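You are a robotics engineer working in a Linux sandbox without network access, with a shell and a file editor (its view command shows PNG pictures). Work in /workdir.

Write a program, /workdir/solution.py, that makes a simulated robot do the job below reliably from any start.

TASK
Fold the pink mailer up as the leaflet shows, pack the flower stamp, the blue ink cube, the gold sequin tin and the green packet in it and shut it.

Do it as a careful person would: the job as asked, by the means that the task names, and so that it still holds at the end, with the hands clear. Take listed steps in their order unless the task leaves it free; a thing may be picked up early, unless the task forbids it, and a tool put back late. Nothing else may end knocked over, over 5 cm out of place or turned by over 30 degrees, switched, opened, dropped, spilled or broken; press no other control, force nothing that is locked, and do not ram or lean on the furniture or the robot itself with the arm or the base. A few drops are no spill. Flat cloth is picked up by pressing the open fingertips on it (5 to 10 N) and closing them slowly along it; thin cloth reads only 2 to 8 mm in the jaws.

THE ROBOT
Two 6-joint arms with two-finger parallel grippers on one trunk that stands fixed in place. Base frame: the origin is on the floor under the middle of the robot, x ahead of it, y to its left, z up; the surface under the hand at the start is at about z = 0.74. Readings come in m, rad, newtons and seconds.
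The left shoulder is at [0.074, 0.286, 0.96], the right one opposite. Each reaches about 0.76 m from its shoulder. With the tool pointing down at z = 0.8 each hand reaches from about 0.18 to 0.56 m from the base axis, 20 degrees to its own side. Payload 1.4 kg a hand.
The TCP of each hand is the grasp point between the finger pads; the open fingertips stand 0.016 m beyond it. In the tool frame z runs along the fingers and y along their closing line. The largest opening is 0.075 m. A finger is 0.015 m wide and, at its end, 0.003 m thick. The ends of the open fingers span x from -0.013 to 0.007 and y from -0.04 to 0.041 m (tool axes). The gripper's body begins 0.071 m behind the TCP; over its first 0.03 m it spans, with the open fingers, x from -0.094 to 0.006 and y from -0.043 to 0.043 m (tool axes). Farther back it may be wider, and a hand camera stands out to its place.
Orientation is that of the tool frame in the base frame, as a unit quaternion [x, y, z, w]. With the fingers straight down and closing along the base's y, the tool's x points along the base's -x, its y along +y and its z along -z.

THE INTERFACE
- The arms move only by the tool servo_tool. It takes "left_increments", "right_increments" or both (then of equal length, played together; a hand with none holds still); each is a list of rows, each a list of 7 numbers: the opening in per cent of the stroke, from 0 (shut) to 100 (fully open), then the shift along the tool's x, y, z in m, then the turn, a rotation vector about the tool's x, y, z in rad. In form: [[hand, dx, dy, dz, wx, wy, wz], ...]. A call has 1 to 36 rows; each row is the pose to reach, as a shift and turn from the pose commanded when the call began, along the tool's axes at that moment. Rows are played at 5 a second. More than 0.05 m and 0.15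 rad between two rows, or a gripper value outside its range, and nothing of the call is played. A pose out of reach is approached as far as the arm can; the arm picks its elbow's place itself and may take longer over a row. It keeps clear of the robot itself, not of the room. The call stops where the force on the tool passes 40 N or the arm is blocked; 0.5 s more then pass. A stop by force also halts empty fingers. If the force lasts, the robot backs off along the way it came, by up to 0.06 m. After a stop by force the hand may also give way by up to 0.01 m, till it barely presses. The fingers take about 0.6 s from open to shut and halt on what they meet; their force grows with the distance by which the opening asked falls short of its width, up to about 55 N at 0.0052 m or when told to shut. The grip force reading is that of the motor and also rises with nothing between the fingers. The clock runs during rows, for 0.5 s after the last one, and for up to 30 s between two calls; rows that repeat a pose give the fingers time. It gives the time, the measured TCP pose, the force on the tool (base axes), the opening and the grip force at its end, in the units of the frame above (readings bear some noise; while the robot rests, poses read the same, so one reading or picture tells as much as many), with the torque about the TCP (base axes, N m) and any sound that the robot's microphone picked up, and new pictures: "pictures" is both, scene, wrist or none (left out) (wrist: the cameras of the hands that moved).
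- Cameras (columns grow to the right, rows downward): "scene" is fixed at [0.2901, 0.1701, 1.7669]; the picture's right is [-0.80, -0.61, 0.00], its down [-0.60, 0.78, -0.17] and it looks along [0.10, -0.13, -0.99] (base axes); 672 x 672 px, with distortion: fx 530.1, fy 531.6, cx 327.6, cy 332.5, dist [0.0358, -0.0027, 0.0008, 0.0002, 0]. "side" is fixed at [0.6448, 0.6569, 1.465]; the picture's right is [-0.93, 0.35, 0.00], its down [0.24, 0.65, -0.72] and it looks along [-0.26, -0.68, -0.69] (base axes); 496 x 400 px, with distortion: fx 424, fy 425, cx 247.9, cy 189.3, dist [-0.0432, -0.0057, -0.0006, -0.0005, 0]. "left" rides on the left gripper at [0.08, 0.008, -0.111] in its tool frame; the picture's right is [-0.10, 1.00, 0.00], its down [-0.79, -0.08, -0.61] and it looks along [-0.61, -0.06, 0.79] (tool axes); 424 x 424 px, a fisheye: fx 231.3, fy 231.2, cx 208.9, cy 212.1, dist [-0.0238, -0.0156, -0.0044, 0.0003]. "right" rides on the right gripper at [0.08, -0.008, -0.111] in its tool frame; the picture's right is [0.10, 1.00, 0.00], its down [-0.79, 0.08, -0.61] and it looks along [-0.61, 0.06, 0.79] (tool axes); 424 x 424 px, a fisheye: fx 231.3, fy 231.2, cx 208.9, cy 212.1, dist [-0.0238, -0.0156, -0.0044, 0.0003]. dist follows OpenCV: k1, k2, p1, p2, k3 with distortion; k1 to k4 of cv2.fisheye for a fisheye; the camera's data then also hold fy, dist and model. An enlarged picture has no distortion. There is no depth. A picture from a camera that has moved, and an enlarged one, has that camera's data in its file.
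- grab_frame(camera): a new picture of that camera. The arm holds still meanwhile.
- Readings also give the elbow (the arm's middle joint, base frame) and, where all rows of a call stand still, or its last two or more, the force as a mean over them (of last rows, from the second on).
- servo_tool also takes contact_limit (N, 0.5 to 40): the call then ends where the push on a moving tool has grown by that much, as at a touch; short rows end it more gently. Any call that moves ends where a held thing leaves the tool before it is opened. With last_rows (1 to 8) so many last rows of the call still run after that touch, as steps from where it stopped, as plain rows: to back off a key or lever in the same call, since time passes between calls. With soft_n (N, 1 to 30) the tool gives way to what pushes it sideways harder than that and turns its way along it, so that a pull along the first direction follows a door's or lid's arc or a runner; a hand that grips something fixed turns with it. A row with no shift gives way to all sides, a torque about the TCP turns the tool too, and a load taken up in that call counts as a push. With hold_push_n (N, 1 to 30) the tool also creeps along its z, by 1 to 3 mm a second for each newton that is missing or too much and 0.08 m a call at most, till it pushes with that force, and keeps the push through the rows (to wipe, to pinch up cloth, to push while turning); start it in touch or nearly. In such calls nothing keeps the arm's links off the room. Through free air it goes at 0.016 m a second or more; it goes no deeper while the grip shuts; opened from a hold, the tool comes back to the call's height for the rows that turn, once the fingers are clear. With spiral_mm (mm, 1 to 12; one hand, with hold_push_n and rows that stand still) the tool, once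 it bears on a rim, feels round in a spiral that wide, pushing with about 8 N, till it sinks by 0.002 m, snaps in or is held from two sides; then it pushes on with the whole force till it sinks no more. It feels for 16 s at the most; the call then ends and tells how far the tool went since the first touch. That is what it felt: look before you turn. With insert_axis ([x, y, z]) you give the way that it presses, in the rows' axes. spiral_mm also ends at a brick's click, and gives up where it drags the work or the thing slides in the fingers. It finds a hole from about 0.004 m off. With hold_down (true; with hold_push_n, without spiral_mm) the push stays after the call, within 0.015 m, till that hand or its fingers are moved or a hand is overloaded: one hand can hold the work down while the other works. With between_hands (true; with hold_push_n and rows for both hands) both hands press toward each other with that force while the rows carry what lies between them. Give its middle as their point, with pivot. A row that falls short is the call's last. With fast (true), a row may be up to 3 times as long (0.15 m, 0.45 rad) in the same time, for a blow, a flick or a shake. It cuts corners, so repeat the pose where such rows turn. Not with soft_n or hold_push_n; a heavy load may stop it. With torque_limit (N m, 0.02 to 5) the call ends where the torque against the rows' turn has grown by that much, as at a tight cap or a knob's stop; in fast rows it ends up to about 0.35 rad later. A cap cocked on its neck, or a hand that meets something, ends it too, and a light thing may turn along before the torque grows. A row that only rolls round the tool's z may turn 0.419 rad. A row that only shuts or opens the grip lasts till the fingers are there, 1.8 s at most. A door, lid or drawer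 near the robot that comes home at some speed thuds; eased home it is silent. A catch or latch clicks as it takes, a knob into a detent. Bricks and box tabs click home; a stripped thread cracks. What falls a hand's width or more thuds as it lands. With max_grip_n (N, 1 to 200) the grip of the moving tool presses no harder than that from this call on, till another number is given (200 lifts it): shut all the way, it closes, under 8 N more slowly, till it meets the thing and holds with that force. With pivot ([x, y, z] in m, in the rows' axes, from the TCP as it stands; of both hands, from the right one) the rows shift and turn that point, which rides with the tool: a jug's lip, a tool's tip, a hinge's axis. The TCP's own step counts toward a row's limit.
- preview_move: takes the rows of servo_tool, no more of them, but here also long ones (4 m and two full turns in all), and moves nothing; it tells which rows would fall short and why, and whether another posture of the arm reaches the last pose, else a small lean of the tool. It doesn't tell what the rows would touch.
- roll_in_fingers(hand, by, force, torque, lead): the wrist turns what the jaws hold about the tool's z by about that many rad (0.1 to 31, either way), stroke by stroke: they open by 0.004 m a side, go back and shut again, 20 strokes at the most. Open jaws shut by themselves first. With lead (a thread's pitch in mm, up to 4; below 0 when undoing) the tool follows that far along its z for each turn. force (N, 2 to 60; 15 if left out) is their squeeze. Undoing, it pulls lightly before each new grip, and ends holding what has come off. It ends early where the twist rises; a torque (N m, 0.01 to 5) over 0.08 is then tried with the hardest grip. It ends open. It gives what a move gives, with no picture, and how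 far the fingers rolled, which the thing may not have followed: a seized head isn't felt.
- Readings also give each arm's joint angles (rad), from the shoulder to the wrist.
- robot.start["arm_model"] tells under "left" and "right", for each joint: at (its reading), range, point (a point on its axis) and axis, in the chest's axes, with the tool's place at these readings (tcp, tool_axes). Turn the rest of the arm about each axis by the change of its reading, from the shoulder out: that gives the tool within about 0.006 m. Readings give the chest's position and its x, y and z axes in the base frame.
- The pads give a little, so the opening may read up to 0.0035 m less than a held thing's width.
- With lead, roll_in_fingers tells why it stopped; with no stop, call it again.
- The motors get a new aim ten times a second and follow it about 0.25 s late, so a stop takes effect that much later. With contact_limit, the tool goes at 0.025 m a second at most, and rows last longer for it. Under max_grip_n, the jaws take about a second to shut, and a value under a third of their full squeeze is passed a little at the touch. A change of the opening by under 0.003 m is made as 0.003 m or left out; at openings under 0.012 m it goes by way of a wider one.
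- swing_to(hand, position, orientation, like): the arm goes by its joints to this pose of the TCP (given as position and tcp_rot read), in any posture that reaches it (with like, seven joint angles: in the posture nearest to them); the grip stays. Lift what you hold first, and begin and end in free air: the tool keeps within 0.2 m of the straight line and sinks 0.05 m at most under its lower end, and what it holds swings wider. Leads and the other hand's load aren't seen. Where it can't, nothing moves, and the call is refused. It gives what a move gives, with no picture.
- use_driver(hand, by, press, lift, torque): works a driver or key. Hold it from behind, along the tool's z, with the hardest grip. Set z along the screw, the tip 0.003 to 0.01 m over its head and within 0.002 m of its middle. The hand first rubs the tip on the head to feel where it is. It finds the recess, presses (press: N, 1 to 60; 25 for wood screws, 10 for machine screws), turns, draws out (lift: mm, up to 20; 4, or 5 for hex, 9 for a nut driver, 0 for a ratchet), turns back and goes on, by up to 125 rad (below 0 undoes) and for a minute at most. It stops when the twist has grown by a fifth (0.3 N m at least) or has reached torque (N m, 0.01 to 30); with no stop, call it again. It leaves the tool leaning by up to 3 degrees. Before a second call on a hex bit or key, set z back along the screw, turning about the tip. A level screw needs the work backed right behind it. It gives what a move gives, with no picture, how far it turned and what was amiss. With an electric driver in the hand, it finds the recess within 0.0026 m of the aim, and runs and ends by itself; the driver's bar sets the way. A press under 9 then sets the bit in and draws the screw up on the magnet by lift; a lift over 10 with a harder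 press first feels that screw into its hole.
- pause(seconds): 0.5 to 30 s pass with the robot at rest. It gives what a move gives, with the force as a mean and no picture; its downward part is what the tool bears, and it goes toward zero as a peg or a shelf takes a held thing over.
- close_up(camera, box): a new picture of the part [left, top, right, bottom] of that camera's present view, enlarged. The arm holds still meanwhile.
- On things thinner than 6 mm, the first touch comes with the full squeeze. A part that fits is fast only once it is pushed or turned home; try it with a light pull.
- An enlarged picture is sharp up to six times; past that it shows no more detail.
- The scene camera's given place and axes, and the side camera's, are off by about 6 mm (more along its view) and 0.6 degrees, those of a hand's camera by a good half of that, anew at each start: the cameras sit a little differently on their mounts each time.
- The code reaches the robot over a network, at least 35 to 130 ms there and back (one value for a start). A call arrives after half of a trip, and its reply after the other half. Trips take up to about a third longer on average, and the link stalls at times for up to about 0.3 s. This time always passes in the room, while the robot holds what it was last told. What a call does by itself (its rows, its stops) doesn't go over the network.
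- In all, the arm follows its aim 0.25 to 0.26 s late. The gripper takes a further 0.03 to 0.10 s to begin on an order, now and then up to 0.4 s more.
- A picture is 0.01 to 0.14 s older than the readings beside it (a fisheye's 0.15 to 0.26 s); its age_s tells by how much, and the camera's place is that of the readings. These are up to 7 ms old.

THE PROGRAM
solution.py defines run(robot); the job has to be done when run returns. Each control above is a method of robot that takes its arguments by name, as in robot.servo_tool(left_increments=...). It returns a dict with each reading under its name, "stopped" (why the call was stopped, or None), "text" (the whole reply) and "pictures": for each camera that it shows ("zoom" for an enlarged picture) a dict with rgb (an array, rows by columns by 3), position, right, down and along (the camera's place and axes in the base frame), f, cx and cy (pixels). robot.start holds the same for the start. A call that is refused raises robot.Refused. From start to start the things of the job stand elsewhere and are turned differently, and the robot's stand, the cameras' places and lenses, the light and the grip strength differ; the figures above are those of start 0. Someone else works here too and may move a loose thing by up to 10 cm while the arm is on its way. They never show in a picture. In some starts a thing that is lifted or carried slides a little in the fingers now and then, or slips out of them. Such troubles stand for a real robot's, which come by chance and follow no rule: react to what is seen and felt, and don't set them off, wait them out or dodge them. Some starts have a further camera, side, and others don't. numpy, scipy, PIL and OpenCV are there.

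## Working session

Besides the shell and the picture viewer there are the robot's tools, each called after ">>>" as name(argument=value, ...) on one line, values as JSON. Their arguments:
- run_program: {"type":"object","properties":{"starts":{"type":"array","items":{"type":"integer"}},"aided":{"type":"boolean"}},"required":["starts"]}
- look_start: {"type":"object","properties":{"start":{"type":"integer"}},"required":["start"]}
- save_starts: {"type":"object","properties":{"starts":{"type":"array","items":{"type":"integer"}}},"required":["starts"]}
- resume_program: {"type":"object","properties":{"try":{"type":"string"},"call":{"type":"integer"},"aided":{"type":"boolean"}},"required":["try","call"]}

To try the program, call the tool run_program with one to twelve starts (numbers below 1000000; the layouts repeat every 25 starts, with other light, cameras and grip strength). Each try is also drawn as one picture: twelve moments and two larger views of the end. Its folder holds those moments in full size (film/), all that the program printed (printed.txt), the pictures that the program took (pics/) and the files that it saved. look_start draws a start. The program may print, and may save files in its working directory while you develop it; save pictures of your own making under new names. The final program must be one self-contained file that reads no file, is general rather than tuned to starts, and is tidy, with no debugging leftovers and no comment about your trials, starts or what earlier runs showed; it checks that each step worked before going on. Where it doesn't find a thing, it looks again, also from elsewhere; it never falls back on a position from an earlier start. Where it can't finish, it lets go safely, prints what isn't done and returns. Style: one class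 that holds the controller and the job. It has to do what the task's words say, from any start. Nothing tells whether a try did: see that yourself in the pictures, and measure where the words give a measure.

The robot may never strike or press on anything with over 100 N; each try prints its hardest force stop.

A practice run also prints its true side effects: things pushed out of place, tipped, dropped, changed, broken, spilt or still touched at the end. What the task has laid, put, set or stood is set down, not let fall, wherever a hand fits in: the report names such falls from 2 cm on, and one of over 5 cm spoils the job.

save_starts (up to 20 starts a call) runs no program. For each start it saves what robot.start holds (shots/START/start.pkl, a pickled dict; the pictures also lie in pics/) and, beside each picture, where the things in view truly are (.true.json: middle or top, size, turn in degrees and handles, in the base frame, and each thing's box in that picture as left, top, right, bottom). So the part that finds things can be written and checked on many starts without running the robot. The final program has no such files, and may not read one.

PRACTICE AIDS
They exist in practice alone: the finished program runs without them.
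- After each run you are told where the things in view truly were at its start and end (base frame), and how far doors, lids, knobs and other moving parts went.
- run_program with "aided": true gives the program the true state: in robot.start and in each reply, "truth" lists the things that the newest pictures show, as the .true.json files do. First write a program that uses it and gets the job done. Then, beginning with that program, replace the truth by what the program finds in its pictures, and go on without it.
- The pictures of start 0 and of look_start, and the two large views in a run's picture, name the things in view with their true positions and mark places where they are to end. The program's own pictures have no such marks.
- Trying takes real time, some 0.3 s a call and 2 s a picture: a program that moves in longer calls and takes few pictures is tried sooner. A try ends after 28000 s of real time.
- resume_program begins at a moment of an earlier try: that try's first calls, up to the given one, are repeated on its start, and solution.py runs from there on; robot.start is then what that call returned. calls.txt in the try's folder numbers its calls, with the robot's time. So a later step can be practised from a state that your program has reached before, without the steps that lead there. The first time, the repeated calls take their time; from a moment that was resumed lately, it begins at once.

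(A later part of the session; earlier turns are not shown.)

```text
truly, at the end (base frame, m): pink mailer middle [0.419, 0.077, 0.741], turned -82.0 degrees; flower stamp middle [0.45, 0.117, 0.751], turned -83.0 degrees; pink mailer inside top [0.423, 0.077, 0.743], turned -82.0 degrees; blue ink cube middle [0.457, 0.048, 0.751], turned -83.0 degrees; gold sequin tin middle [0.385, 0.107, 0.751], turned -42.0 degrees; green packet middle [0.392, 0.038, 0.751], turned -84.0 degrees; pink mailer left wall top middle [0.406, 0.171, 0.804], turned to 91.8 degrees (shut 90.0, open 0.0); pink mailer left outer wall middle [0.406, 0.175, 0.773], turned to 89.6 degrees (shut 90.0, open 0.0); pink mailer left front ear middle [0.372, 0.167, 0.772], turned to 89.5 degrees (shut 90.0, open 0.0); pink mailer left lid wing middle [0.408, 0.163, 0.779], turned to 89.7 degrees (shut 90.0, open 0.0); pink mailer right wall top middle [0.432, -0.017, 0.805], turned to 87.6 degrees (shut 90.0, open 0.0); pink mailer left inner wall middle [0.407, 0.167, 0.773], turned to 87.6 degrees (shut 90.0, open 0.0); pink mailer left back ear middle [0.44, 0.176, 0.771], turned to 89.6 degrees (shut 90.0, open 0.0); pink mailer right outer wall middle [0.433, -0.021, 0.773], turned to 89.6 degrees (shut 90.0, open 0.0); pink mailer right front ear middle [0.398, -0.022, 0.772], turned to 89.5 degrees (shut 90.0, open 0.0); pink mailer right lid wing middle [0.432, -0.01, 0.779], turned to 89.1 degrees (shut 90.0, open 0.0)
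truly, parts that move: pink mailer right front ear turns from 90 (shut) to 0 (open) degrees: -0 at the start, -63.2 to 152.8 on the way, 89.5 at the end; pink mailer right outer wall turns from 90 (shut) to 0 (open) degrees: 0 at the start, -11.8 to 90.4 on the way, 89.6 at the end; pink mailer front wall turns from 90 (shut) to 0 (open) degrees: 0 at the start, 0 to 156.3 on the way, 89.5 at the end; pink mailer right wall top turns from 90 (shut) to 0 (open) degrees: 0 at the start, -0.3 to 98.1 on the way, 87.6 at the end; pink mailer right inner wall turns from 90 (shut) to 0 (open) degrees: 0 at the start, 0 to 111.1 on the way, 91.7 at the end; pink mailer right back ear turns from 90 (shut) to 0 (open) degrees: 0 at the start, -71.3 to 147.7 on the way, 89.5 at the end; pink mailer back wall turns from 90 (shut) to 0 (open) degrees: -0 at the start, -0.1 to 92.2 on the way, 89.3 at the end; pink mailer left front ear turns from 90 (shut) to 0 (open) degrees: -0 at the start, -63.2 to 156.8 on the way, 89.5 at the end
The mailer is folded, packed and shut.

start 7013: the program ran to its end; ended at 885 s after 543 calls; force stops 0; side effects: none; picture: runs/143_start7013/film.png
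truly, at the start (base frame, m): pink mailer middle [0.276, 0.149, 0.741], turned -53.0 degrees; flower stamp middle [0.475, -0.234, 0.757], turned 94.0 degrees; pink mailer inside top [0.279, 0.151, 0.743], turned -53.0 degrees; blue ink cube middle [0.402, -0.231, 0.757], turned 80.0 degrees; gold sequin tin middle [0.328, -0.229, 0.757], turned 88.0 degrees; green packet middle [0.255, -0.226, 0.757], turned 92.0 degrees; pink mailer right front ear middle [0.276, -0.004, 0.741], turned to -0.0 degrees (shut 90.0, open 0.0); pink mailer right outer wall middle [0.354, 0.045, 0.741], turned to 0.0 degrees (shut 90.0, open 0.0); pink mailer front wall middle [0.202, 0.093, 0.741], turned to 0.0 degrees (shut 90.0, open 0.0); pink mailer right wall top middle [0.375, 0.017, 0.741], turned to 0.0 degrees (shut 90.0, open 0.0); pink mailer right inner wall middle [0.395, -0.011, 0.741], turned to 0.0 degrees (shut 90.0, open 0.0); swap goods board middle [0.365, -0.23, 0.744], turned 88.0 degrees; pink mailer right back ear middle [0.423, 0.106, 0.741], turned to 0.0 degrees (shut 90.0, open 0.0); pink mailer back wall middle [0.351, 0.204, 0.741], turned to -0.0 degrees (shut 90.0, open 0.0); pink mailer left front ear middle [0.13, 0.192, 0.741], turned to -0.0 degrees (shut 90.0, open 0.0); pink mailer left outer wall middle [0.198, 0.253, 0.741], turned to 0.0 degrees (shut 90.0, open 0.0)
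truly, at the end (base frame, m): pink mailer middle [0.423, 0.074, 0.741], turned -82.0 degrees; flower stamp middle [0.458, 0.114, 0.751], turned 97.0 degrees; pink mailer inside top [0.427, 0.074, 0.743], turned -82.0 degrees; blue ink cube middle [0.468, 0.048, 0.751], turned 98.0 degrees; gold sequin tin middle [0.394, 0.104, 0.751], turned 84.0 degrees; green packet middle [0.4, 0.035, 0.751], turned 99.0 degrees; pink mailer left wall top middle [0.409, 0.168, 0.804], turned to 92.4 degrees (shut 90.0, open 0.0); pink mailer left outer wall middle [0.409, 0.171, 0.773], turned to 89.6 degrees (shut 90.0, open 0.0); pink mailer right wall top middle [0.437, -0.02, 0.805], turned to 87.7 degrees (shut 90.0, open 0.0); pink mailer left front ear middle [0.376, 0.163, 0.772], turned to 89.5 degrees (shut 90.0, open 0.0); pink mailer left lid wing middle [0.411, 0.16, 0.779], turned to 91.0 degrees (shut 90.0, open 0.0); pink mailer left inner wall middle [0.41, 0.164, 0.773], turned to 87.0 degrees (shut 90.0, open 0.0); pink mailer left back ear middle [0.443, 0.173, 0.771], turned to 89.6 degrees (shut 90.0, open 0.0); pink mailer right outer wall middle [0.437, -0.024, 0.773], turned to 89.6 degrees (shut 90.0, open 0.0); pink mailer right front ear middle [0.403, -0.025, 0.772], turned to 89.5 degrees (shut 90.0, open 0.0); pink mailer right lid wing middle [0.437, -0.012, 0.779], turned to 89.1 degrees (shut 90.0, open 0.0)
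truly, parts that move: pink mailer right front ear turns from 90 (shut) to 0 (open) degrees: -0 at the start, -64.7 to 154.2 on the way, 89.5 at the end; pink mailer right outer wall turns from 90 (shut) to 0 (open) degrees: 0 at the start, -11.6 to 90.4 on the way, 89.6 at the end; pink mailer front wall turns from 90 (shut) to 0 (open) degrees: 0 at the start, 0 to 156.8 on the way, 89.4 at the end; pink mailer right wall top turns from 90 (shut) to 0 (open) degrees: 0 at the start, -0.3 to 98.6 on the way, 87.7 at the end; pink mailer right inner wall turns from 90 (shut) to 0 (open) degrees: 0 at the start, 0 to 111 on the way, 91.7 at the end; pink mailer right back ear turns from 90 (shut) to 0 (open) degrees: 0 at the start, -69.6 to 146.4 on the way, 89.5 at the end; pink mailer back wall turns from 90 (shut) to 0 (open) degrees: -0 at the start, -0.1 to 92.2 on the way, 89.3 at the end; pink mailer left front ear turns from 90 (shut) to 0 (open) degrees: -0 at the start, -64.7 to 155.6 on the way, 89.5 at the end
The mailer is folded, packed and shut.

start 7020: the program ran to its end; ended at 967 s after 599 calls; force stops 0; side effects: none; picture: runs/143_start7020/film.png
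truly, at the start (base frame, m): pink mailer middle [0.394, 0.186, 0.741], turned -63.0 degrees; flower stamp middle [0.416, -0.323, 0.757], turned 40.0 degrees; pink mailer inside top [0.397, 0.188, 0.743], turned -63.0 degrees; blue ink cube middle [0.376, -0.262, 0.757], turned 26.0 degrees; gold sequin tin middle [0.335, -0.201, 0.757], turned 34.0 degrees; green packet middle [0.294, -0.14, 0.757], turned 38.0 degrees; pink mailer right front ear middle [0.368, 0.035, 0.741], turned to -0.0 degrees (shut 90.0, open 0.0); pink mailer front wall middle [0.311, 0.143, 0.741], turned to 0.0 degrees (shut 90.0, open 0.0); swap goods board middle [0.355, -0.231, 0.744], turned 34.0 degrees; pink mailer right outer wall middle [0.453, 0.07, 0.741], turned to 0.0 degrees (shut 90.0, open 0.0); pink mailer right wall top middle [0.469, 0.039, 0.741], turned to 0.0 degrees (shut 90.0, open 0.0); pink mailer left front ear middle [0.256, 0.252, 0.741], turned to -0.0 degrees (shut 90.0, open 0.0); pink mailer right inner wall middle [0.485, 0.009, 0.741], turned to 0.0 degrees (shut 90.0, open 0.0); pink mailer left outer wall middle [0.334, 0.301, 0.741], turned to 0.0 degrees (shut 90.0, open 0.0); pink mailer right back ear middle [0.531, 0.119, 0.741], turned to 0.0 degrees (shut 90.0, open 0.0); pink mailer back wall middle [0.477, 0.229, 0.741], turned to -0.0 degrees (shut 90.0, open 0.0)
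truly, at the end (base frame, m): pink mailer middle [0.41, 0.07, 0.741], turned -82.0 degrees; flower stamp middle [0.435, 0.108, 0.751], turned 7.0 degrees; pink mailer inside top [0.414, 0.071, 0.743], turned -82.0 degrees; blue ink cube middle [0.451, 0.042, 0.751], turned 8.0 degrees; gold sequin tin middle [0.38, 0.101, 0.751], turned 57.0 degrees; green packet middle [0.392, 0.033, 0.751], turned 6.0 degrees; pink mailer right wall top middle [0.422, -0.024, 0.805], turned to 88.3 degrees (shut 90.0, open 0.0); pink mailer left wall top middle [0.397, 0.164, 0.804], turned to 92.3 degrees (shut 90.0, open 0.0); pink mailer right outer wall middle [0.423, -0.028, 0.773], turned to 89.6 degrees (shut 90.0, open 0.0); pink mailer right front ear middle [0.388, -0.029, 0.772], turned to 89.5 degrees (shut 90.0, open 0.0); pink mailer left outer wall middle [0.397, 0.168, 0.773], turned to 89.6 degrees (shut 90.0, open 0.0); pink mailer right lid wing middle [0.422, -0.016, 0.779], turned to 89.1 degrees (shut 90.0, open 0.0); pink mailer right inner wall middle [0.422, -0.021, 0.774], turned to 91.0 degrees (shut 90.0, open 0.0); pink mailer left lid wing middle [0.399, 0.156, 0.779], turned to 90.0 degrees (shut 90.0, open 0.0); pink mailer left inner wall middle [0.398, 0.161, 0.773], turned to 87.1 degrees (shut 90.0, open 0.0); pink mailer left front ear middle [0.363, 0.16, 0.772], turned to 89.5 degrees (shut 90.0, open 0.0)
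truly, parts that move: pink mailer right front ear turns from 90 (shut) to 0 (open) degrees: -0 at the start, -67.2 to 153.7 on the way, 89.5 at the end; pink mailer front wall turns from 90 (shut) to 0 (open) degrees: 0 at the start, 0 to 157.6 on the way, 89.5 at the end; pink mailer right outer wall turns from 90 (shut) to 0 (open) degrees: 0 at the start, -12.3 to 90.4 on the way, 89.6 at the end; pink mailer right wall top turns from 90 (shut) to 0 (open) degrees: 0 at the start, -0.4 to 99.3 on the way, 88.3 at the end; pink mailer left front ear turns from 90 (shut) to 0 (open) degrees: -0 at the start, -67.2 to 157.4 on the way, 89.5 at the end; pink mailer right inner wall turns from 90 (shut) to 0 (open) degrees: 0 at the start, 0 to 112.3 on the way, 91 at the end; pink mailer left outer wall turns from 90 (shut) to 0 (open) degrees: 0 at the start, 0 to 90.4 on the way, 89.6 at the end; pink mailer right back ear turns from 90 (shut) to 0 (open) degrees: 0 at the start, -68.7 to 148.4 on the way, 89.6 at the end
Trouble with packing the flower stamp: the right hand does not hold the good.
The mailer is folded, packed and shut.

start 7021: the program ran to its end; ended at 865 s after 529 calls; force stops 0; side effects: none; picture: runs/143_start7021/film.png
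truly, at the start (base frame, m): pink mailer middle [0.281, 0.224, 0.741], turned -58.0 degrees; flower stamp middle [0.259, -0.343, 0.757], turned -11.0 degrees; pink mailer inside top [0.284, 0.226, 0.743], turned -58.0 degrees; blue ink cube middle [0.28, -0.273, 0.757], turned -25.0 degrees; gold sequin tin middle [0.302, -0.202, 0.757], turned -17.0 degrees; green packet middle [0.323, -0.132, 0.757], turned -13.0 degrees; swap goods board middle [0.291, -0.238, 0.744], turned -17.0 degrees; pink mailer right outer wall middle [0.351, 0.114, 0.741], turned to 0.0 degrees (shut 90.0, open 0.0); pink mailer right wall top middle [0.37, 0.085, 0.741], turned to 0.0 degrees (shut 90.0, open 0.0); pink mailer right front ear middle [0.269, 0.071, 0.741], turned to -0.0 degrees (shut 90.0, open 0.0); pink mailer right inner wall middle [0.388, 0.056, 0.741], turned to 0.0 degrees (shut 90.0, open 0.0); pink mailer right back ear middle [0.424, 0.17, 0.741], turned to 0.0 degrees (shut 90.0, open 0.0); pink mailer front wall middle [0.203, 0.174, 0.741], turned to 0.0 degrees (shut 90.0, open 0.0); pink mailer back wall middle [0.36, 0.274, 0.741], turned to -0.0 degrees (shut 90.0, open 0.0); pink mailer right lid wing middle [0.497, 0.23, 0.741], turned to 0.0 degrees (shut 90.0, open 0.0); pink mailer lid middle [0.437, 0.323, 0.741], turned to -0.0 degrees (shut 90.0, open 0.0)
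truly, at the end (base frame, m): pink mailer middle [0.415, 0.07, 0.741], turned -84.0 degrees; flower stamp middle [0.445, 0.107, 0.751], turned 6.0 degrees; pink mailer inside top [0.419, 0.071, 0.743], turned -84.0 degrees; blue ink cube middle [0.455, 0.037, 0.751], turned -84.0 degrees; gold sequin tin middle [0.388, 0.1, 0.751], turned -46.0 degrees; green packet middle [0.392, 0.03, 0.751], turned -83.0 degrees; pink mailer left wall top middle [0.404, 0.165, 0.804], turned to 91.1 degrees (shut 90.0, open 0.0); pink mailer left outer wall middle [0.404, 0.168, 0.773], turned to 89.6 degrees (shut 90.0, open 0.0); pink mailer right wall top middle [0.425, -0.024, 0.805], turned to 87.8 degrees (shut 90.0, open 0.0); pink mailer left lid wing middle [0.406, 0.157, 0.779], turned to 90.2 degrees (shut 90.0, open 0.0); pink mailer left inner wall middle [0.405, 0.161, 0.773], turned to 88.2 degrees (shut 90.0, open 0.0); pink mailer left back ear middle [0.438, 0.169, 0.771], turned to 89.6 degrees (shut 90.0, open 0.0); pink mailer right outer wall middle [0.426, -0.027, 0.773], turned to 89.6 degrees (shut 90.0, open 0.0); pink mailer right front ear middle [0.391, -0.028, 0.772], turned to 89.5 degrees (shut 90.0, open 0.0); pink mailer right lid wing middle [0.425, -0.016, 0.779], turned to 89.4 degrees (shut 90.0, open 0.0); pink mailer right inner wall middle [0.425, -0.02, 0.774], turned to 91.5 degrees (shut 90.0, open 0.0)
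truly, parts that move: pink mailer right outer wall turns from 90 (shut) to 0 (open) degrees: 0 at the start, -13.1 to 90.4 on the way, 89.6 at the end; pink mailer right wall top turns from 90 (shut) to 0 (open) degrees: 0 at the start, -0.3 to 98.2 on the way, 87.8 at the end; pink mailer right front ear turns from 90 (shut) to 0 (open) degrees: -0 at the start, -65.4 to 154.2 on the way, 89.5 at the end; pink mailer right inner wall turns from 90 (shut) to 0 (open) degrees: 0 at the start, 0 to 109.9 on the way, 91.5 at the end; pink mailer right back ear turns from 90 (shut) to 0 (open) degrees: 0 at the start, -69.5 to 145.5 on the way, 89.5 at the end; pink mailer front wall turns from 90 (shut) to 0 (open) degrees: 0 at the start, 0 to 157 on the way, 89.6 at the end; pink mailer back wall turns from 90 (shut) to 0 (open) degrees: -0 at the start, -0.1 to 92.2 on the way, 89.3 at the end; pink mailer right lid wing turns from 90 (shut) to 0 (open) degrees: 0 at the start, 0 to 153.1 on the way, 89.4 at the end
The mailer is folded, packed and shut.

start 7022: the program ran to its end; ended at 799 s after 513 calls; force stops 0; side effects: none; picture: runs/143_start7022/film.png
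truly, at the start (base frame, m): pink mailer middle [0.279, 0.158, 0.741], turned -56.0 degrees; flower stamp middle [0.436, -0.4, 0.757], turned -6.0 degrees; pink mailer inside top [0.282, 0.16, 0.743], turned -56.0 degrees; blue ink cube middle [0.451, -0.329, 0.757], turned -20.0 degrees; gold sequin tin middle [0.466, -0.256, 0.757], turned -12.0 degrees; green packet middle [0.481, -0.185, 0.757], turned -8.0 degrees; pink mailer right front ear middle [0.271, 0.005, 0.741], turned to -0.0 degrees (shut 90.0, open 0.0); pink mailer right outer wall middle [0.352, 0.05, 0.741], turned to 0.0 degrees (shut 90.0, open 0.0); pink mailer right wall top middle [0.371, 0.021, 0.741], turned to 0.0 degrees (shut 90.0, open 0.0); pink mailer front wall middle [0.202, 0.106, 0.741], turned to 0.0 degrees (shut 90.0, open 0.0); pink mailer right inner wall middle [0.39, -0.007, 0.741], turned to 0.0 degrees (shut 90.0, open 0.0); pink mailer right back ear middle [0.423, 0.108, 0.741], turned to 0.0 degrees (shut 90.0, open 0.0); pink mailer back wall middle [0.356, 0.21, 0.741], turned to -0.0 degrees (shut 90.0, open 0.0); pink mailer left front ear middle [0.134, 0.208, 0.741], turned to -0.0 degrees (shut 90.0, open 0.0); swap goods board middle [0.458, -0.293, 0.744], turned -12.0 degrees; pink mailer left outer wall middle [0.206, 0.266, 0.741], turned to 0.0 degrees (shut 90.0, open 0.0)
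truly, at the end (base frame, m): pink mailer middle [0.416, 0.076, 0.741], turned -83.0 degrees; pink mailer inside top [0.42, 0.076, 0.743], turned -83.0 degrees; blue ink cube middle [0.461, 0.047, 0.751], turned 8.0 degrees; gold sequin tin middle [0.387, 0.106, 0.751], turned 5.0 degrees; green packet middle [0.4, 0.039, 0.751], turned 8.0 degrees; pink mailer left wall top middle [0.403, 0.17, 0.804], turned to 90.6 degrees (shut 90.0, open 0.0); pink mailer left outer wall middle [0.403, 0.173, 0.773], turned to 89.6 degrees (shut 90.0, open 0.0); pink mailer right wall top middle [0.428, -0.019, 0.805], turned to 87.5 degrees (shut 90.0, open 0.0); pink mailer left lid wing middle [0.405, 0.162, 0.779], turned to 90.6 degrees (shut 90.0, open 0.0); pink mailer left inner wall middle [0.404, 0.166, 0.773], turned to 88.8 degrees (shut 90.0, open 0.0); pink mailer left back ear middle [0.437, 0.174, 0.771], turned to 89.6 degrees (shut 90.0, open 0.0); pink mailer right outer wall middle [0.428, -0.022, 0.773], turned to 89.6 degrees (shut 90.0, open 0.0); pink mailer right front ear middle [0.394, -0.023, 0.772], turned to 89.5 degrees (shut 90.0, open 0.0); pink mailer right lid wing middle [0.428, -0.011, 0.779], turned to 89.2 degrees (shut 90.0, open 0.0); pink mailer right inner wall middle [0.427, -0.015, 0.774], turned to 91.8 degrees (shut 90.0, open 0.0); pink mailer right back ear middle [0.461, -0.014, 0.771], turned to 89.5 degrees (shut 90.0, open 0.0)
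truly, parts that move: pink mailer right front ear turns from 90 (shut) to 0 (open) degrees: -0 at the start, -62 to 154.2 on the way, 89.5 at the end; pink mailer right outer wall turns from 90 (shut) to 0 (open) degrees: 0 at the start, -15.9 to 90.4 on the way, 89.6 at the end; pink mailer right wall top turns from 90 (shut) to 0 (open) degrees: 0 at the start, -0.3 to 98.2 on the way, 87.5 at the end; pink mailer front wall turns from 90 (shut) to 0 (open) degrees: 0 at the start, 0 to 156 on the way, 89.5 at the end; pink mailer right inner wall turns from 90 (shut) to 0 (open) degrees: 0 at the start, 0 to 109.8 on the way, 91.8 at the end; pink mailer right back ear turns from 90 (shut) to 0 (open) degrees: 0 at the start, -68.5 to 146.1 on the way, 89.5 at the end; pink mailer back wall turns from 90 (shut) to 0 (open) degrees: -0 at the start, -0.1 to 92.2 on the way, 89.3 at the end; pink mailer left front ear turns from 90 (shut) to 0 (open) degrees: -0 at the start, -62 to 158.4 on the way, 89.5 at the end
The mailer is folded, packed and shut.

start 7023: the program ran to its end; ended at 810 s after 523 calls; force stops 0; side effects: none; picture: runs/143_start7023/film.png
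truly, at the start (base frame, m): pink mailer middle [0.345, 0.214, 0.741], turned -87.0 degrees; flower stamp middle [0.494, -0.229, 0.757], turned 104.0 degrees; pink mailer inside top [0.349, 0.214, 0.743], turned -87.0 degrees; blue ink cube middle [0.422, -0.239, 0.757], turned 90.0 degrees; gold sequin tin middle [0.348, -0.249, 0.757], turned 98.0 degrees; green packet middle [0.276, -0.259, 0.757], turned 102.0 degrees; swap goods board middle [0.385, -0.244, 0.744], turned 98.0 degrees; pink mailer right front ear middle [0.26, 0.086, 0.741], turned to -0.0 degrees (shut 90.0, open 0.0); pink mailer right outer wall middle [0.352, 0.084, 0.741], turned to 0.0 degrees (shut 90.0, open 0.0); pink mailer right wall top middle [0.354, 0.049, 0.741], turned to 0.0 degrees (shut 90.0, open 0.0); pink mailer right inner wall middle [0.356, 0.015, 0.741], turned to 0.0 degrees (shut 90.0, open 0.0); pink mailer front wall middle [0.253, 0.209, 0.741], turned to 0.0 degrees (shut 90.0, open 0.0); pink mailer right back ear middle [0.443, 0.096, 0.741], turned to 0.0 degrees (shut 90.0, open 0.0); pink mailer back wall middle [0.438, 0.219, 0.741], turned to -0.0 degrees (shut 90.0, open 0.0); pink mailer left front ear middle [0.247, 0.331, 0.741], turned to -0.0 degrees (shut 90.0, open 0.0); pink mailer left outer wall middle [0.338, 0.343, 0.741], turned to 0.0 degrees (shut 90.0, open 0.0)
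truly, at the end (base frame, m): pink mailer middle [0.418, 0.064, 0.741], turned -84.0 degrees; flower stamp middle [0.451, 0.102, 0.751], turned 96.0 degrees; pink mailer inside top [0.422, 0.065, 0.743], turned -84.0 degrees; blue ink cube middle [0.463, 0.036, 0.751], turned 96.0 degrees; gold sequin tin middle [0.389, 0.094, 0.751], turned 102.0 degrees; green packet middle [0.394, 0.027, 0.751], turned 95.0 degrees; pink mailer right wall top middle [0.428, -0.03, 0.805], turned to 87.9 degrees (shut 90.0, open 0.0); pink mailer left wall top middle [0.408, 0.159, 0.805], turned to 90.3 degrees (shut 90.0, open 0.0); pink mailer right outer wall middle [0.429, -0.034, 0.773], turned to 89.6 degrees (shut 90.0, open 0.0); pink mailer left outer wall middle [0.407, 0.162, 0.773], turned to 89.6 degrees (shut 90.0, open 0.0); pink mailer right front ear middle [0.394, -0.034, 0.772], turned to 89.5 degrees (shut 90.0, open 0.0); pink mailer right lid wing middle [0.428, -0.022, 0.779], turned to 89.1 degrees (shut 90.0, open 0.0); pink mailer right inner wall middle [0.428, -0.026, 0.774], turned to 91.4 degrees (shut 90.0, open 0.0); pink mailer left lid wing middle [0.409, 0.151, 0.779], turned to 90.4 degrees (shut 90.0, open 0.0); pink mailer left inner wall middle [0.408, 0.155, 0.773], turned to 89.0 degrees (shut 90.0, open 0.0); pink mailer left front ear middle [0.374, 0.155, 0.772], turned to 89.5 degrees (shut 90.0, open 0.0)
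truly, parts that move: pink mailer right front ear turns from 90 (shut) to 0 (open) degrees: -0 at the start, -64.3 to 154.1 on the way, 89.5 at the end; pink mailer right outer wall turns from 90 (shut) to 0 (open) degrees: 0 at the start, -10.1 to 90.4 on the way, 89.6 at the end; pink mailer right wall top turns from 90 (shut) to 0 (open) degrees: 0 at the start, -0.4 to 98.2 on the way, 87.9 at the end; pink mailer right inner wall turns from 90 (shut) to 0 (open) degrees: 0 at the start, 0 to 110.2 on the way, 91.4 at the end; pink mailer front wall turns from 90 (shut) to 0 (open) degrees: 0 at the start, 0 to 156.7 on the way, 89.6 at the end; pink mailer right back ear turns from 90 (shut) to 0 (open) degrees: 0 at the start, -69.1 to 147.2 on the way, 89.6 at the end; pink mailer back wall turns from 90 (shut) to 0 (open) degrees: -0 at the start, -0.1 to 92.2 on the way, 89.3 at the end; pink mailer left front ear turns from 90 (shut) to 0 (open) degrees: -0 at the start, -64.3 to 158.8 on the way, 89.5 at the end
The mailer is folded, packed and shut.

start 7024: the program ran to its end; ended at 853 s after 524 calls; force stops 0; side effects: none; picture: runs/143_start7024/film.png
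truly, at the start (base frame, m): pink mailer middle [0.32, 0.188, 0.741], turned -62.0 degrees; flower stamp middle [0.379, -0.304, 0.757], turned -47.0 degrees; pink mailer inside top [0.324, 0.189, 0.743], turned -62.0 degrees; blue ink cube middle [0.437, -0.261, 0.757], turned -61.0 degrees; gold sequin tin middle [0.497, -0.217, 0.757], turned -53.0 degrees; green packet middle [0.555, -0.173, 0.757], turned -49.0 degrees; pink mailer right front ear middle [0.296, 0.036, 0.741], turned to -0.0 degrees (shut 90.0, open 0.0); swap goods board middle [0.467, -0.239, 0.744], turned -53.0 degrees; pink mailer front wall middle [0.238, 0.144, 0.741], turned to 0.0 degrees (shut 90.0, open 0.0); pink mailer right outer wall middle [0.381, 0.073, 0.741], turned to 0.0 degrees (shut 90.0, open 0.0); pink mailer right wall top middle [0.397, 0.042, 0.741], turned to 0.0 degrees (shut 90.0, open 0.0); pink mailer right inner wall middle [0.413, 0.011, 0.741], turned to 0.0 degrees (shut 90.0, open 0.0); pink mailer right back ear middle [0.459, 0.122, 0.741], turned to 0.0 degrees (shut 90.0, open 0.0); pink mailer left front ear middle [0.182, 0.253, 0.741], turned to -0.0 degrees (shut 90.0, open 0.0); pink mailer back wall middle [0.403, 0.231, 0.741], turned to -0.0 degrees (shut 90.0, open 0.0); pink mailer left outer wall middle [0.26, 0.303, 0.741], turned to 0.0 degrees (shut 90.0, open 0.0)
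truly, at the end (base frame, m): pink mailer middle [0.423, 0.069, 0.741], turned -83.0 degrees; flower stamp middle [0.449, 0.105, 0.751], turned 7.0 degrees; pink mailer inside top [0.427, 0.069, 0.743], turned -83.0 degrees; blue ink cube middle [0.468, 0.04, 0.751], turned -85.0 degrees; gold sequin tin middle [0.394, 0.098, 0.751], turned -41.0 degrees; green packet middle [0.395, 0.029, 0.751], turned -84.0 degrees; pink mailer right wall top middle [0.434, -0.026, 0.805], turned to 86.9 degrees (shut 90.0, open 0.0); pink mailer left wall top middle [0.412, 0.163, 0.805], turned to 90.2 degrees (shut 90.0, open 0.0); pink mailer right outer wall middle [0.435, -0.029, 0.773], turned to 89.6 degrees (shut 90.0, open 0.0); pink mailer right front ear middle [0.4, -0.03, 0.772], turned to 89.5 degrees (shut 90.0, open 0.0); pink mailer right lid wing middle [0.434, -0.018, 0.779], turned to 89.6 degrees (shut 90.0, open 0.0); pink mailer right inner wall middle [0.434, -0.022, 0.774], turned to 92.4 degrees (shut 90.0, open 0.0); pink mailer left outer wall middle [0.412, 0.167, 0.773], turned to 89.6 degrees (shut 90.0, open 0.0); pink mailer left inner wall middle [0.413, 0.159, 0.773], turned to 89.1 degrees (shut 90.0, open 0.0); pink mailer left front ear middle [0.378, 0.159, 0.772], turned to 89.5 degrees (shut 90.0, open 0.0); pink mailer left lid wing middle [0.414, 0.155, 0.779], turned to 90.9 degrees (shut 90.0, open 0.0)
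truly, parts that move: pink mailer right front ear turns from 90 (shut) to 0 (open) degrees: -0 at the start, -67.4 to 155 on the way, 89.5 at the end; pink mailer front wall turns from 90 (shut) to 0 (open) degrees: 0 at the start, 0 to 157.7 on the way, 89.6 at the end; pink mailer right outer wall turns from 90 (shut) to 0 (open) degrees: 0 at the start, -14.3 to 90.4 on the way, 89.6 at the end; pink mailer right wall top turns from 90 (shut) to 0 (open) degrees: 0 at the start, -0.3 to 98.4 on the way, 86.9 at the end; pink mailer right inner wall turns from 90 (shut) to 0 (open) degrees: 0 at the start, 0 to 110.5 on the way, 92.4 at the end; pink mailer right back ear turns from 90 (shut) to 0 (open) degrees: 0 at the start, -70.4 to 147.4 on the way, 89.6 at the end; pink mailer left front ear turns from 90 (shut) to 0 (open) degrees: -0 at the start, -67.4 to 158.1 on the way, 89.5 at the end; pink mailer back wall turns from 90 (shut) to 0 (open) degrees: -0 at the start, -0.1 to 92.2 on the way, 89.3 at the end
The mailer is folded, packed and shut.
```

```bash
cd /workdir && cmp solution.py runs/143_start7000/solution.py && echo same && wc -l solution.py && ls runs/143_start7006 runs/143_start7022
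```

```text
same
1921 solution.py
runs/143_start7006:
calls.txt
film
film.png
pics
printed.txt
solution.py

runs/143_start7022:
calls.txt
film
film.png
pics
printed.txt
solution.py
```

View /workdir/runs/143_start7006/film.png

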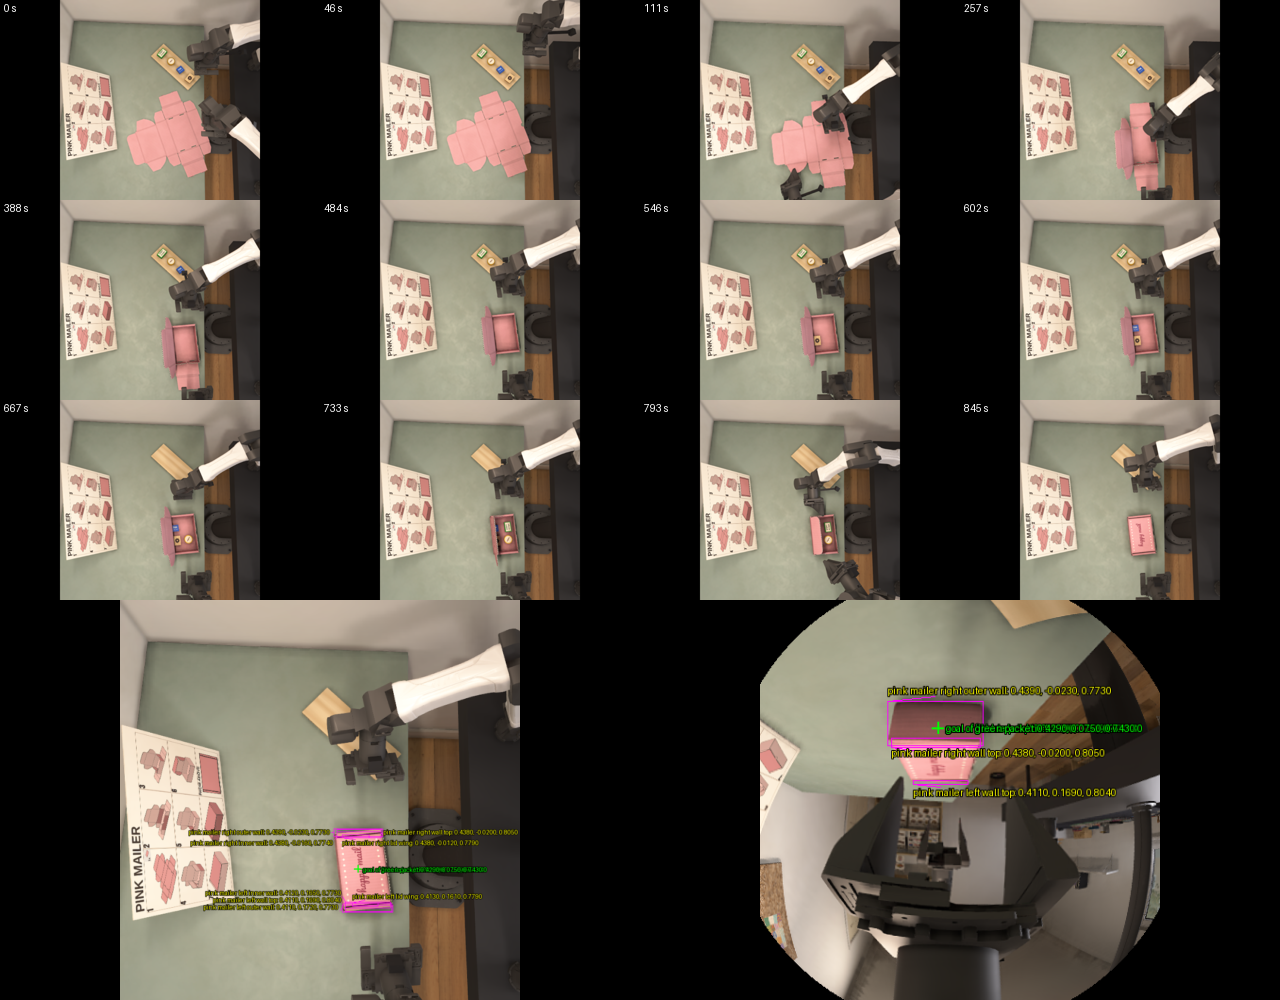

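View /workdir/runs/143_start7022/film.png

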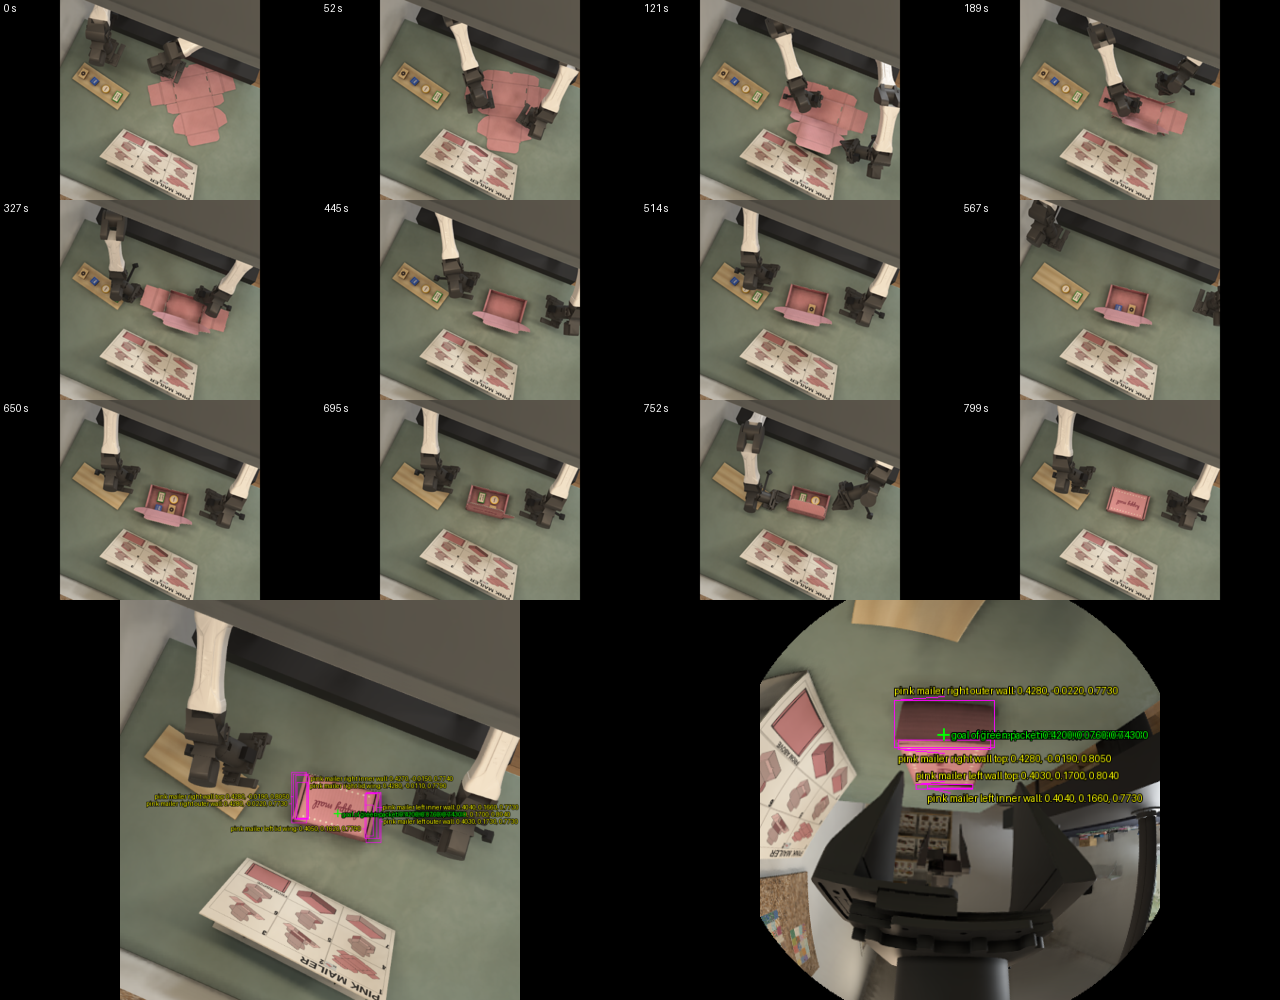

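>>> run_program(starts=[7003,7005,7007,7008,7010,7011,7012,7014,7015,7016,7017,7019])

```text
start 7003: the program ran to its end; ended at 838 s after 531 calls; force stops 0; side effects: none; picture: runs/144_start7003/film.png
truly, at the start (base frame, m): pink mailer middle [0.431, 0.226, 0.741], turned -117.0 degrees; flower stamp middle [0.371, -0.163, 0.757], turned -94.0 degrees; pink mailer inside top [0.434, 0.224, 0.743], turned -117.0 degrees; blue ink cube middle [0.442, -0.176, 0.757], turned -108.0 degrees; gold sequin tin middle [0.515, -0.189, 0.757], turned -100.0 degrees; green packet middle [0.587, -0.203, 0.757], turned -96.0 degrees; pink mailer right wall top middle [0.355, 0.08, 0.741], turned to 0.0 degrees (shut 90.0, open 0.0); pink mailer right outer wall middle [0.371, 0.111, 0.741], turned to 0.0 degrees (shut 90.0, open 0.0); pink mailer right inner wall middle [0.34, 0.049, 0.741], turned to 0.0 degrees (shut 90.0, open 0.0); pink mailer right front ear middle [0.293, 0.159, 0.741], turned to -0.0 degrees (shut 90.0, open 0.0); pink mailer right back ear middle [0.456, 0.075, 0.741], turned to 0.0 degrees (shut 90.0, open 0.0); pink mailer front wall middle [0.348, 0.269, 0.741], turned to 0.0 degrees (shut 90.0, open 0.0); pink mailer back wall middle [0.514, 0.184, 0.741], turned to -0.0 degrees (shut 90.0, open 0.0); pink mailer right lid wing middle [0.545, 0.043, 0.741], turned to 0.0 degrees (shut 90.0, open 0.0); swap goods board middle [0.479, -0.183, 0.744], turned -100.0 degrees; pink mailer lid middle [0.595, 0.142, 0.741], turned to -0.0 degrees (shut 90.0, open 0.0)
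truly, at the end (base frame, m): pink mailer middle [0.422, 0.073, 0.741], turned -82.0 degrees; flower stamp middle [0.452, 0.113, 0.751], turned -77.0 degrees; pink mailer inside top [0.426, 0.073, 0.743], turned -82.0 degrees; blue ink cube middle [0.464, 0.044, 0.751], turned -85.0 degrees; gold sequin tin middle [0.39, 0.101, 0.751], turned -103.0 degrees; green packet middle [0.396, 0.032, 0.751], turned -83.0 degrees; pink mailer left wall top middle [0.409, 0.167, 0.805], turned to 90.2 degrees (shut 90.0, open 0.0); pink mailer left outer wall middle [0.408, 0.17, 0.773], turned to 89.6 degrees (shut 90.0, open 0.0); pink mailer right wall top middle [0.435, -0.022, 0.805], turned to 87.4 degrees (shut 90.0, open 0.0); pink mailer left inner wall middle [0.409, 0.163, 0.773], turned to 89.1 degrees (shut 90.0, open 0.0); pink mailer left lid wing middle [0.411, 0.158, 0.779], turned to 91.5 degrees (shut 90.0, open 0.0); pink mailer left front ear middle [0.375, 0.162, 0.772], turned to 89.5 degrees (shut 90.0, open 0.0); pink mailer left back ear middle [0.442, 0.171, 0.771], turned to 89.5 degrees (shut 90.0, open 0.0); swap goods board middle [0.479, -0.183, 0.744], turned -100.0 degrees; pink mailer right outer wall middle [0.436, -0.025, 0.773], turned to 89.6 degrees (shut 90.0, open 0.0); pink mailer right front ear middle [0.402, -0.026, 0.772], turned to 89.5 degrees (shut 90.0, open 0.0)
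truly, parts that move: pink mailer right wall top turns from 90 (shut) to 0 (open) degrees: 0 at the start, -0.2 to 98.2 on the way, 87.4 at the end; pink mailer right outer wall turns from 90 (shut) to 0 (open) degrees: 0 at the start, -17 to 90.4 on the way, 89.6 at the end; pink mailer right inner wall turns from 90 (shut) to 0 (open) degrees: 0 at the start, 0 to 109.9 on the way, 92 at the end; pink mailer right front ear turns from 90 (shut) to 0 (open) degrees: -0 at the start, -64.8 to 152.4 on the way, 89.5 at the end; pink mailer right back ear turns from 90 (shut) to 0 (open) degrees: 0 at the start, -69.2 to 147.7 on the way, 89.5 at the end; pink mailer front wall turns from 90 (shut) to 0 (open) degrees: 0 at the start, -0.1 to 156.8 on the way, 89.6 at the end; pink mailer back wall turns from 90 (shut) to 0 (open) degrees: -0 at the start, -0.1 to 92.2 on the way, 89.3 at the end; pink mailer right lid wing turns from 90 (shut) to 0 (open) degrees: 0 at the start, 0 to 151.2 on the way, 89.1 at the end
The mailer is folded, packed and shut.

start 7005: the program ran to its end; ended at 852 s after 537 calls; force stops 0; side effects: none; picture: runs/144_start7005/film.png
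truly, at the start (base frame, m): pink mailer middle [0.323, 0.194, 0.741], turned -99.0 degrees; flower stamp middle [0.503, -0.335, 0.757], turned 8.0 degrees; pink mailer inside top [0.327, 0.194, 0.743], turned -99.0 degrees; blue ink cube middle [0.502, -0.262, 0.757], turned -6.0 degrees; gold sequin tin middle [0.5, -0.188, 0.757], turned 2.0 degrees; green packet middle [0.498, -0.115, 0.757], turned 6.0 degrees; pink mailer right wall top middle [0.296, 0.032, 0.741], turned to 0.0 degrees (shut 90.0, open 0.0); pink mailer right outer wall middle [0.302, 0.066, 0.741], turned to 0.0 degrees (shut 90.0, open 0.0); pink mailer right inner wall middle [0.291, -0.002, 0.741], turned to 0.0 degrees (shut 90.0, open 0.0); pink mailer right front ear middle [0.213, 0.088, 0.741], turned to -0.0 degrees (shut 90.0, open 0.0); pink mailer right back ear middle [0.394, 0.059, 0.741], turned to 0.0 degrees (shut 90.0, open 0.0); pink mailer front wall middle [0.231, 0.209, 0.741], turned to 0.0 degrees (shut 90.0, open 0.0); pink mailer back wall middle [0.415, 0.179, 0.741], turned to -0.0 degrees (shut 90.0, open 0.0); pink mailer right lid wing middle [0.488, 0.055, 0.741], turned to 0.0 degrees (shut 90.0, open 0.0); swap goods board middle [0.501, -0.225, 0.744], turned 2.0 degrees; pink mailer lid middle [0.505, 0.165, 0.741], turned to -0.0 degrees (shut 90.0, open 0.0)
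truly, at the end (base frame, m): pink mailer middle [0.412, 0.074, 0.741], turned -83.0 degrees; flower stamp middle [0.441, 0.112, 0.751], turned 7.0 degrees; pink mailer inside top [0.416, 0.075, 0.743], turned -83.0 degrees; blue ink cube middle [0.457, 0.046, 0.751], turned 6.0 degrees; gold sequin tin middle [0.382, 0.104, 0.751], turned -1.0 degrees; green packet middle [0.383, 0.036, 0.751], turned -82.0 degrees; pink mailer left wall top middle [0.401, 0.169, 0.805], turned to 90.3 degrees (shut 90.0, open 0.0); pink mailer left outer wall middle [0.4, 0.172, 0.773], turned to 89.6 degrees (shut 90.0, open 0.0); pink mailer right wall top middle [0.424, -0.02, 0.805], turned to 88.2 degrees (shut 90.0, open 0.0); pink mailer left lid wing middle [0.402, 0.161, 0.779], turned to 89.3 degrees (shut 90.0, open 0.0); pink mailer left inner wall middle [0.401, 0.165, 0.773], turned to 89.1 degrees (shut 90.0, open 0.0); pink mailer left front ear middle [0.367, 0.165, 0.772], turned to 89.5 degrees (shut 90.0, open 0.0); pink mailer left back ear middle [0.434, 0.173, 0.771], turned to 89.6 degrees (shut 90.0, open 0.0); pink mailer right outer wall middle [0.424, -0.023, 0.773], turned to 89.6 degrees (shut 90.0, open 0.0); pink mailer right front ear middle [0.39, -0.024, 0.772], turned to 89.5 degrees (shut 90.0, open 0.0); pink mailer right inner wall middle [0.424, -0.016, 0.774], turned to 91.2 degrees (shut 90.0, open 0.0)
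truly, parts that move: pink mailer right wall top turns from 90 (shut) to 0 (open) degrees: 0 at the start, -0.3 to 98.3 on the way, 88.2 at the end; pink mailer right outer wall turns from 90 (shut) to 0 (open) degrees: 0 at the start, -16.8 to 90.4 on the way, 89.6 at the end; pink mailer right inner wall turns from 90 (shut) to 0 (open) degrees: 0 at the start, 0 to 108.9 on the way, 91.2 at the end; pink mailer right front ear turns from 90 (shut) to 0 (open) degrees: -0 at the start, -63.4 to 152.6 on the way, 89.5 at the end; pink mailer right back ear turns from 90 (shut) to 0 (open) degrees: 0 at the start, -70.9 to 145.5 on the way, 89.5 at the end; pink mailer front wall turns from 90 (shut) to 0 (open) degrees: 0 at the start, 0 to 156.4 on the way, 89.4 at the end; pink mailer back wall turns from 90 (shut) to 0 (open) degrees: -0 at the start, -0.1 to 92.2 on the way, 89.3 at the end; pink mailer right lid wing turns from 90 (shut) to 0 (open) degrees: 0 at the start, 0 to 158.9 on the way, 93.9 at the end
Trouble with the right wing: the right wing is not in.
The mailer is folded, packed and shut.

start 7007: the program ran to its end; ended at 926 s after 598 calls; force stops 0; side effects: none; picture: runs/144_start7007/film.png
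truly, at the start (base frame, m): pink mailer middle [0.342, 0.081, 0.741], turned -82.0 degrees; flower stamp middle [0.481, -0.457, 0.757], turned 6.0 degrees; pink mailer inside top [0.345, 0.082, 0.743], turned -82.0 degrees; blue ink cube middle [0.48, -0.384, 0.757], turned -8.0 degrees; gold sequin tin middle [0.48, -0.31, 0.757], turned 0.0 degrees; green packet middle [0.479, -0.237, 0.757], turned 4.0 degrees; pink mailer front wall middle [0.25, 0.068, 0.741], turned to 0.0 degrees (shut 90.0, open 0.0); pink mailer right front ear middle [0.269, -0.053, 0.741], turned to -0.0 degrees (shut 90.0, open 0.0); pink mailer right outer wall middle [0.36, -0.047, 0.741], turned to 0.0 degrees (shut 90.0, open 0.0); pink mailer right wall top middle [0.365, -0.082, 0.741], turned to 0.0 degrees (shut 90.0, open 0.0); pink mailer left front ear middle [0.233, 0.189, 0.741], turned to -0.0 degrees (shut 90.0, open 0.0); pink mailer right inner wall middle [0.37, -0.116, 0.741], turned to 0.0 degrees (shut 90.0, open 0.0); pink mailer back wall middle [0.434, 0.095, 0.741], turned to -0.0 degrees (shut 90.0, open 0.0); pink mailer right back ear middle [0.45, -0.027, 0.741], turned to 0.0 degrees (shut 90.0, open 0.0); pink mailer left outer wall middle [0.323, 0.21, 0.741], turned to 0.0 degrees (shut 90.0, open 0.0); pink mailer left wall top middle [0.318, 0.244, 0.741], turned to 0.0 degrees (shut 90.0, open 0.0)
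truly, at the end (base frame, m): pink mailer middle [0.407, 0.063, 0.741], turned -84.0 degrees; pink mailer inside top [0.411, 0.063, 0.743], turned -84.0 degrees; blue ink cube middle [0.452, 0.031, 0.751], turned 5.0 degrees; gold sequin tin middle [0.38, 0.092, 0.751], turned 12.0 degrees; green packet middle [0.387, 0.025, 0.751], turned 6.0 degrees; pink mailer right wall top middle [0.418, -0.032, 0.805], turned to 89.6 degrees (shut 90.0, open 0.0); pink mailer left wall top middle [0.397, 0.157, 0.804], turned to 90.9 degrees (shut 90.0, open 0.0); pink mailer right outer wall middle [0.418, -0.035, 0.773], turned to 89.6 degrees (shut 90.0, open 0.0); pink mailer left outer wall middle [0.397, 0.161, 0.773], turned to 89.6 degrees (shut 90.0, open 0.0); pink mailer right front ear middle [0.384, -0.036, 0.772], turned to 89.5 degrees (shut 90.0, open 0.0); pink mailer right lid wing middle [0.418, -0.024, 0.779], turned to 89.8 degrees (shut 90.0, open 0.0); pink mailer right inner wall middle [0.417, -0.028, 0.774], turned to 89.8 degrees (shut 90.0, open 0.0); pink mailer left inner wall middle [0.397, 0.153, 0.773], turned to 88.5 degrees (shut 90.0, open 0.0); pink mailer left lid wing middle [0.399, 0.148, 0.779], turned to 93.5 degrees (shut 90.0, open 0.0); pink mailer left front ear middle [0.363, 0.153, 0.772], turned to 89.5 degrees (shut 90.0, open 0.0); pink mailer left back ear middle [0.43, 0.161, 0.771], turned to 89.6 degrees (shut 90.0, open 0.0)
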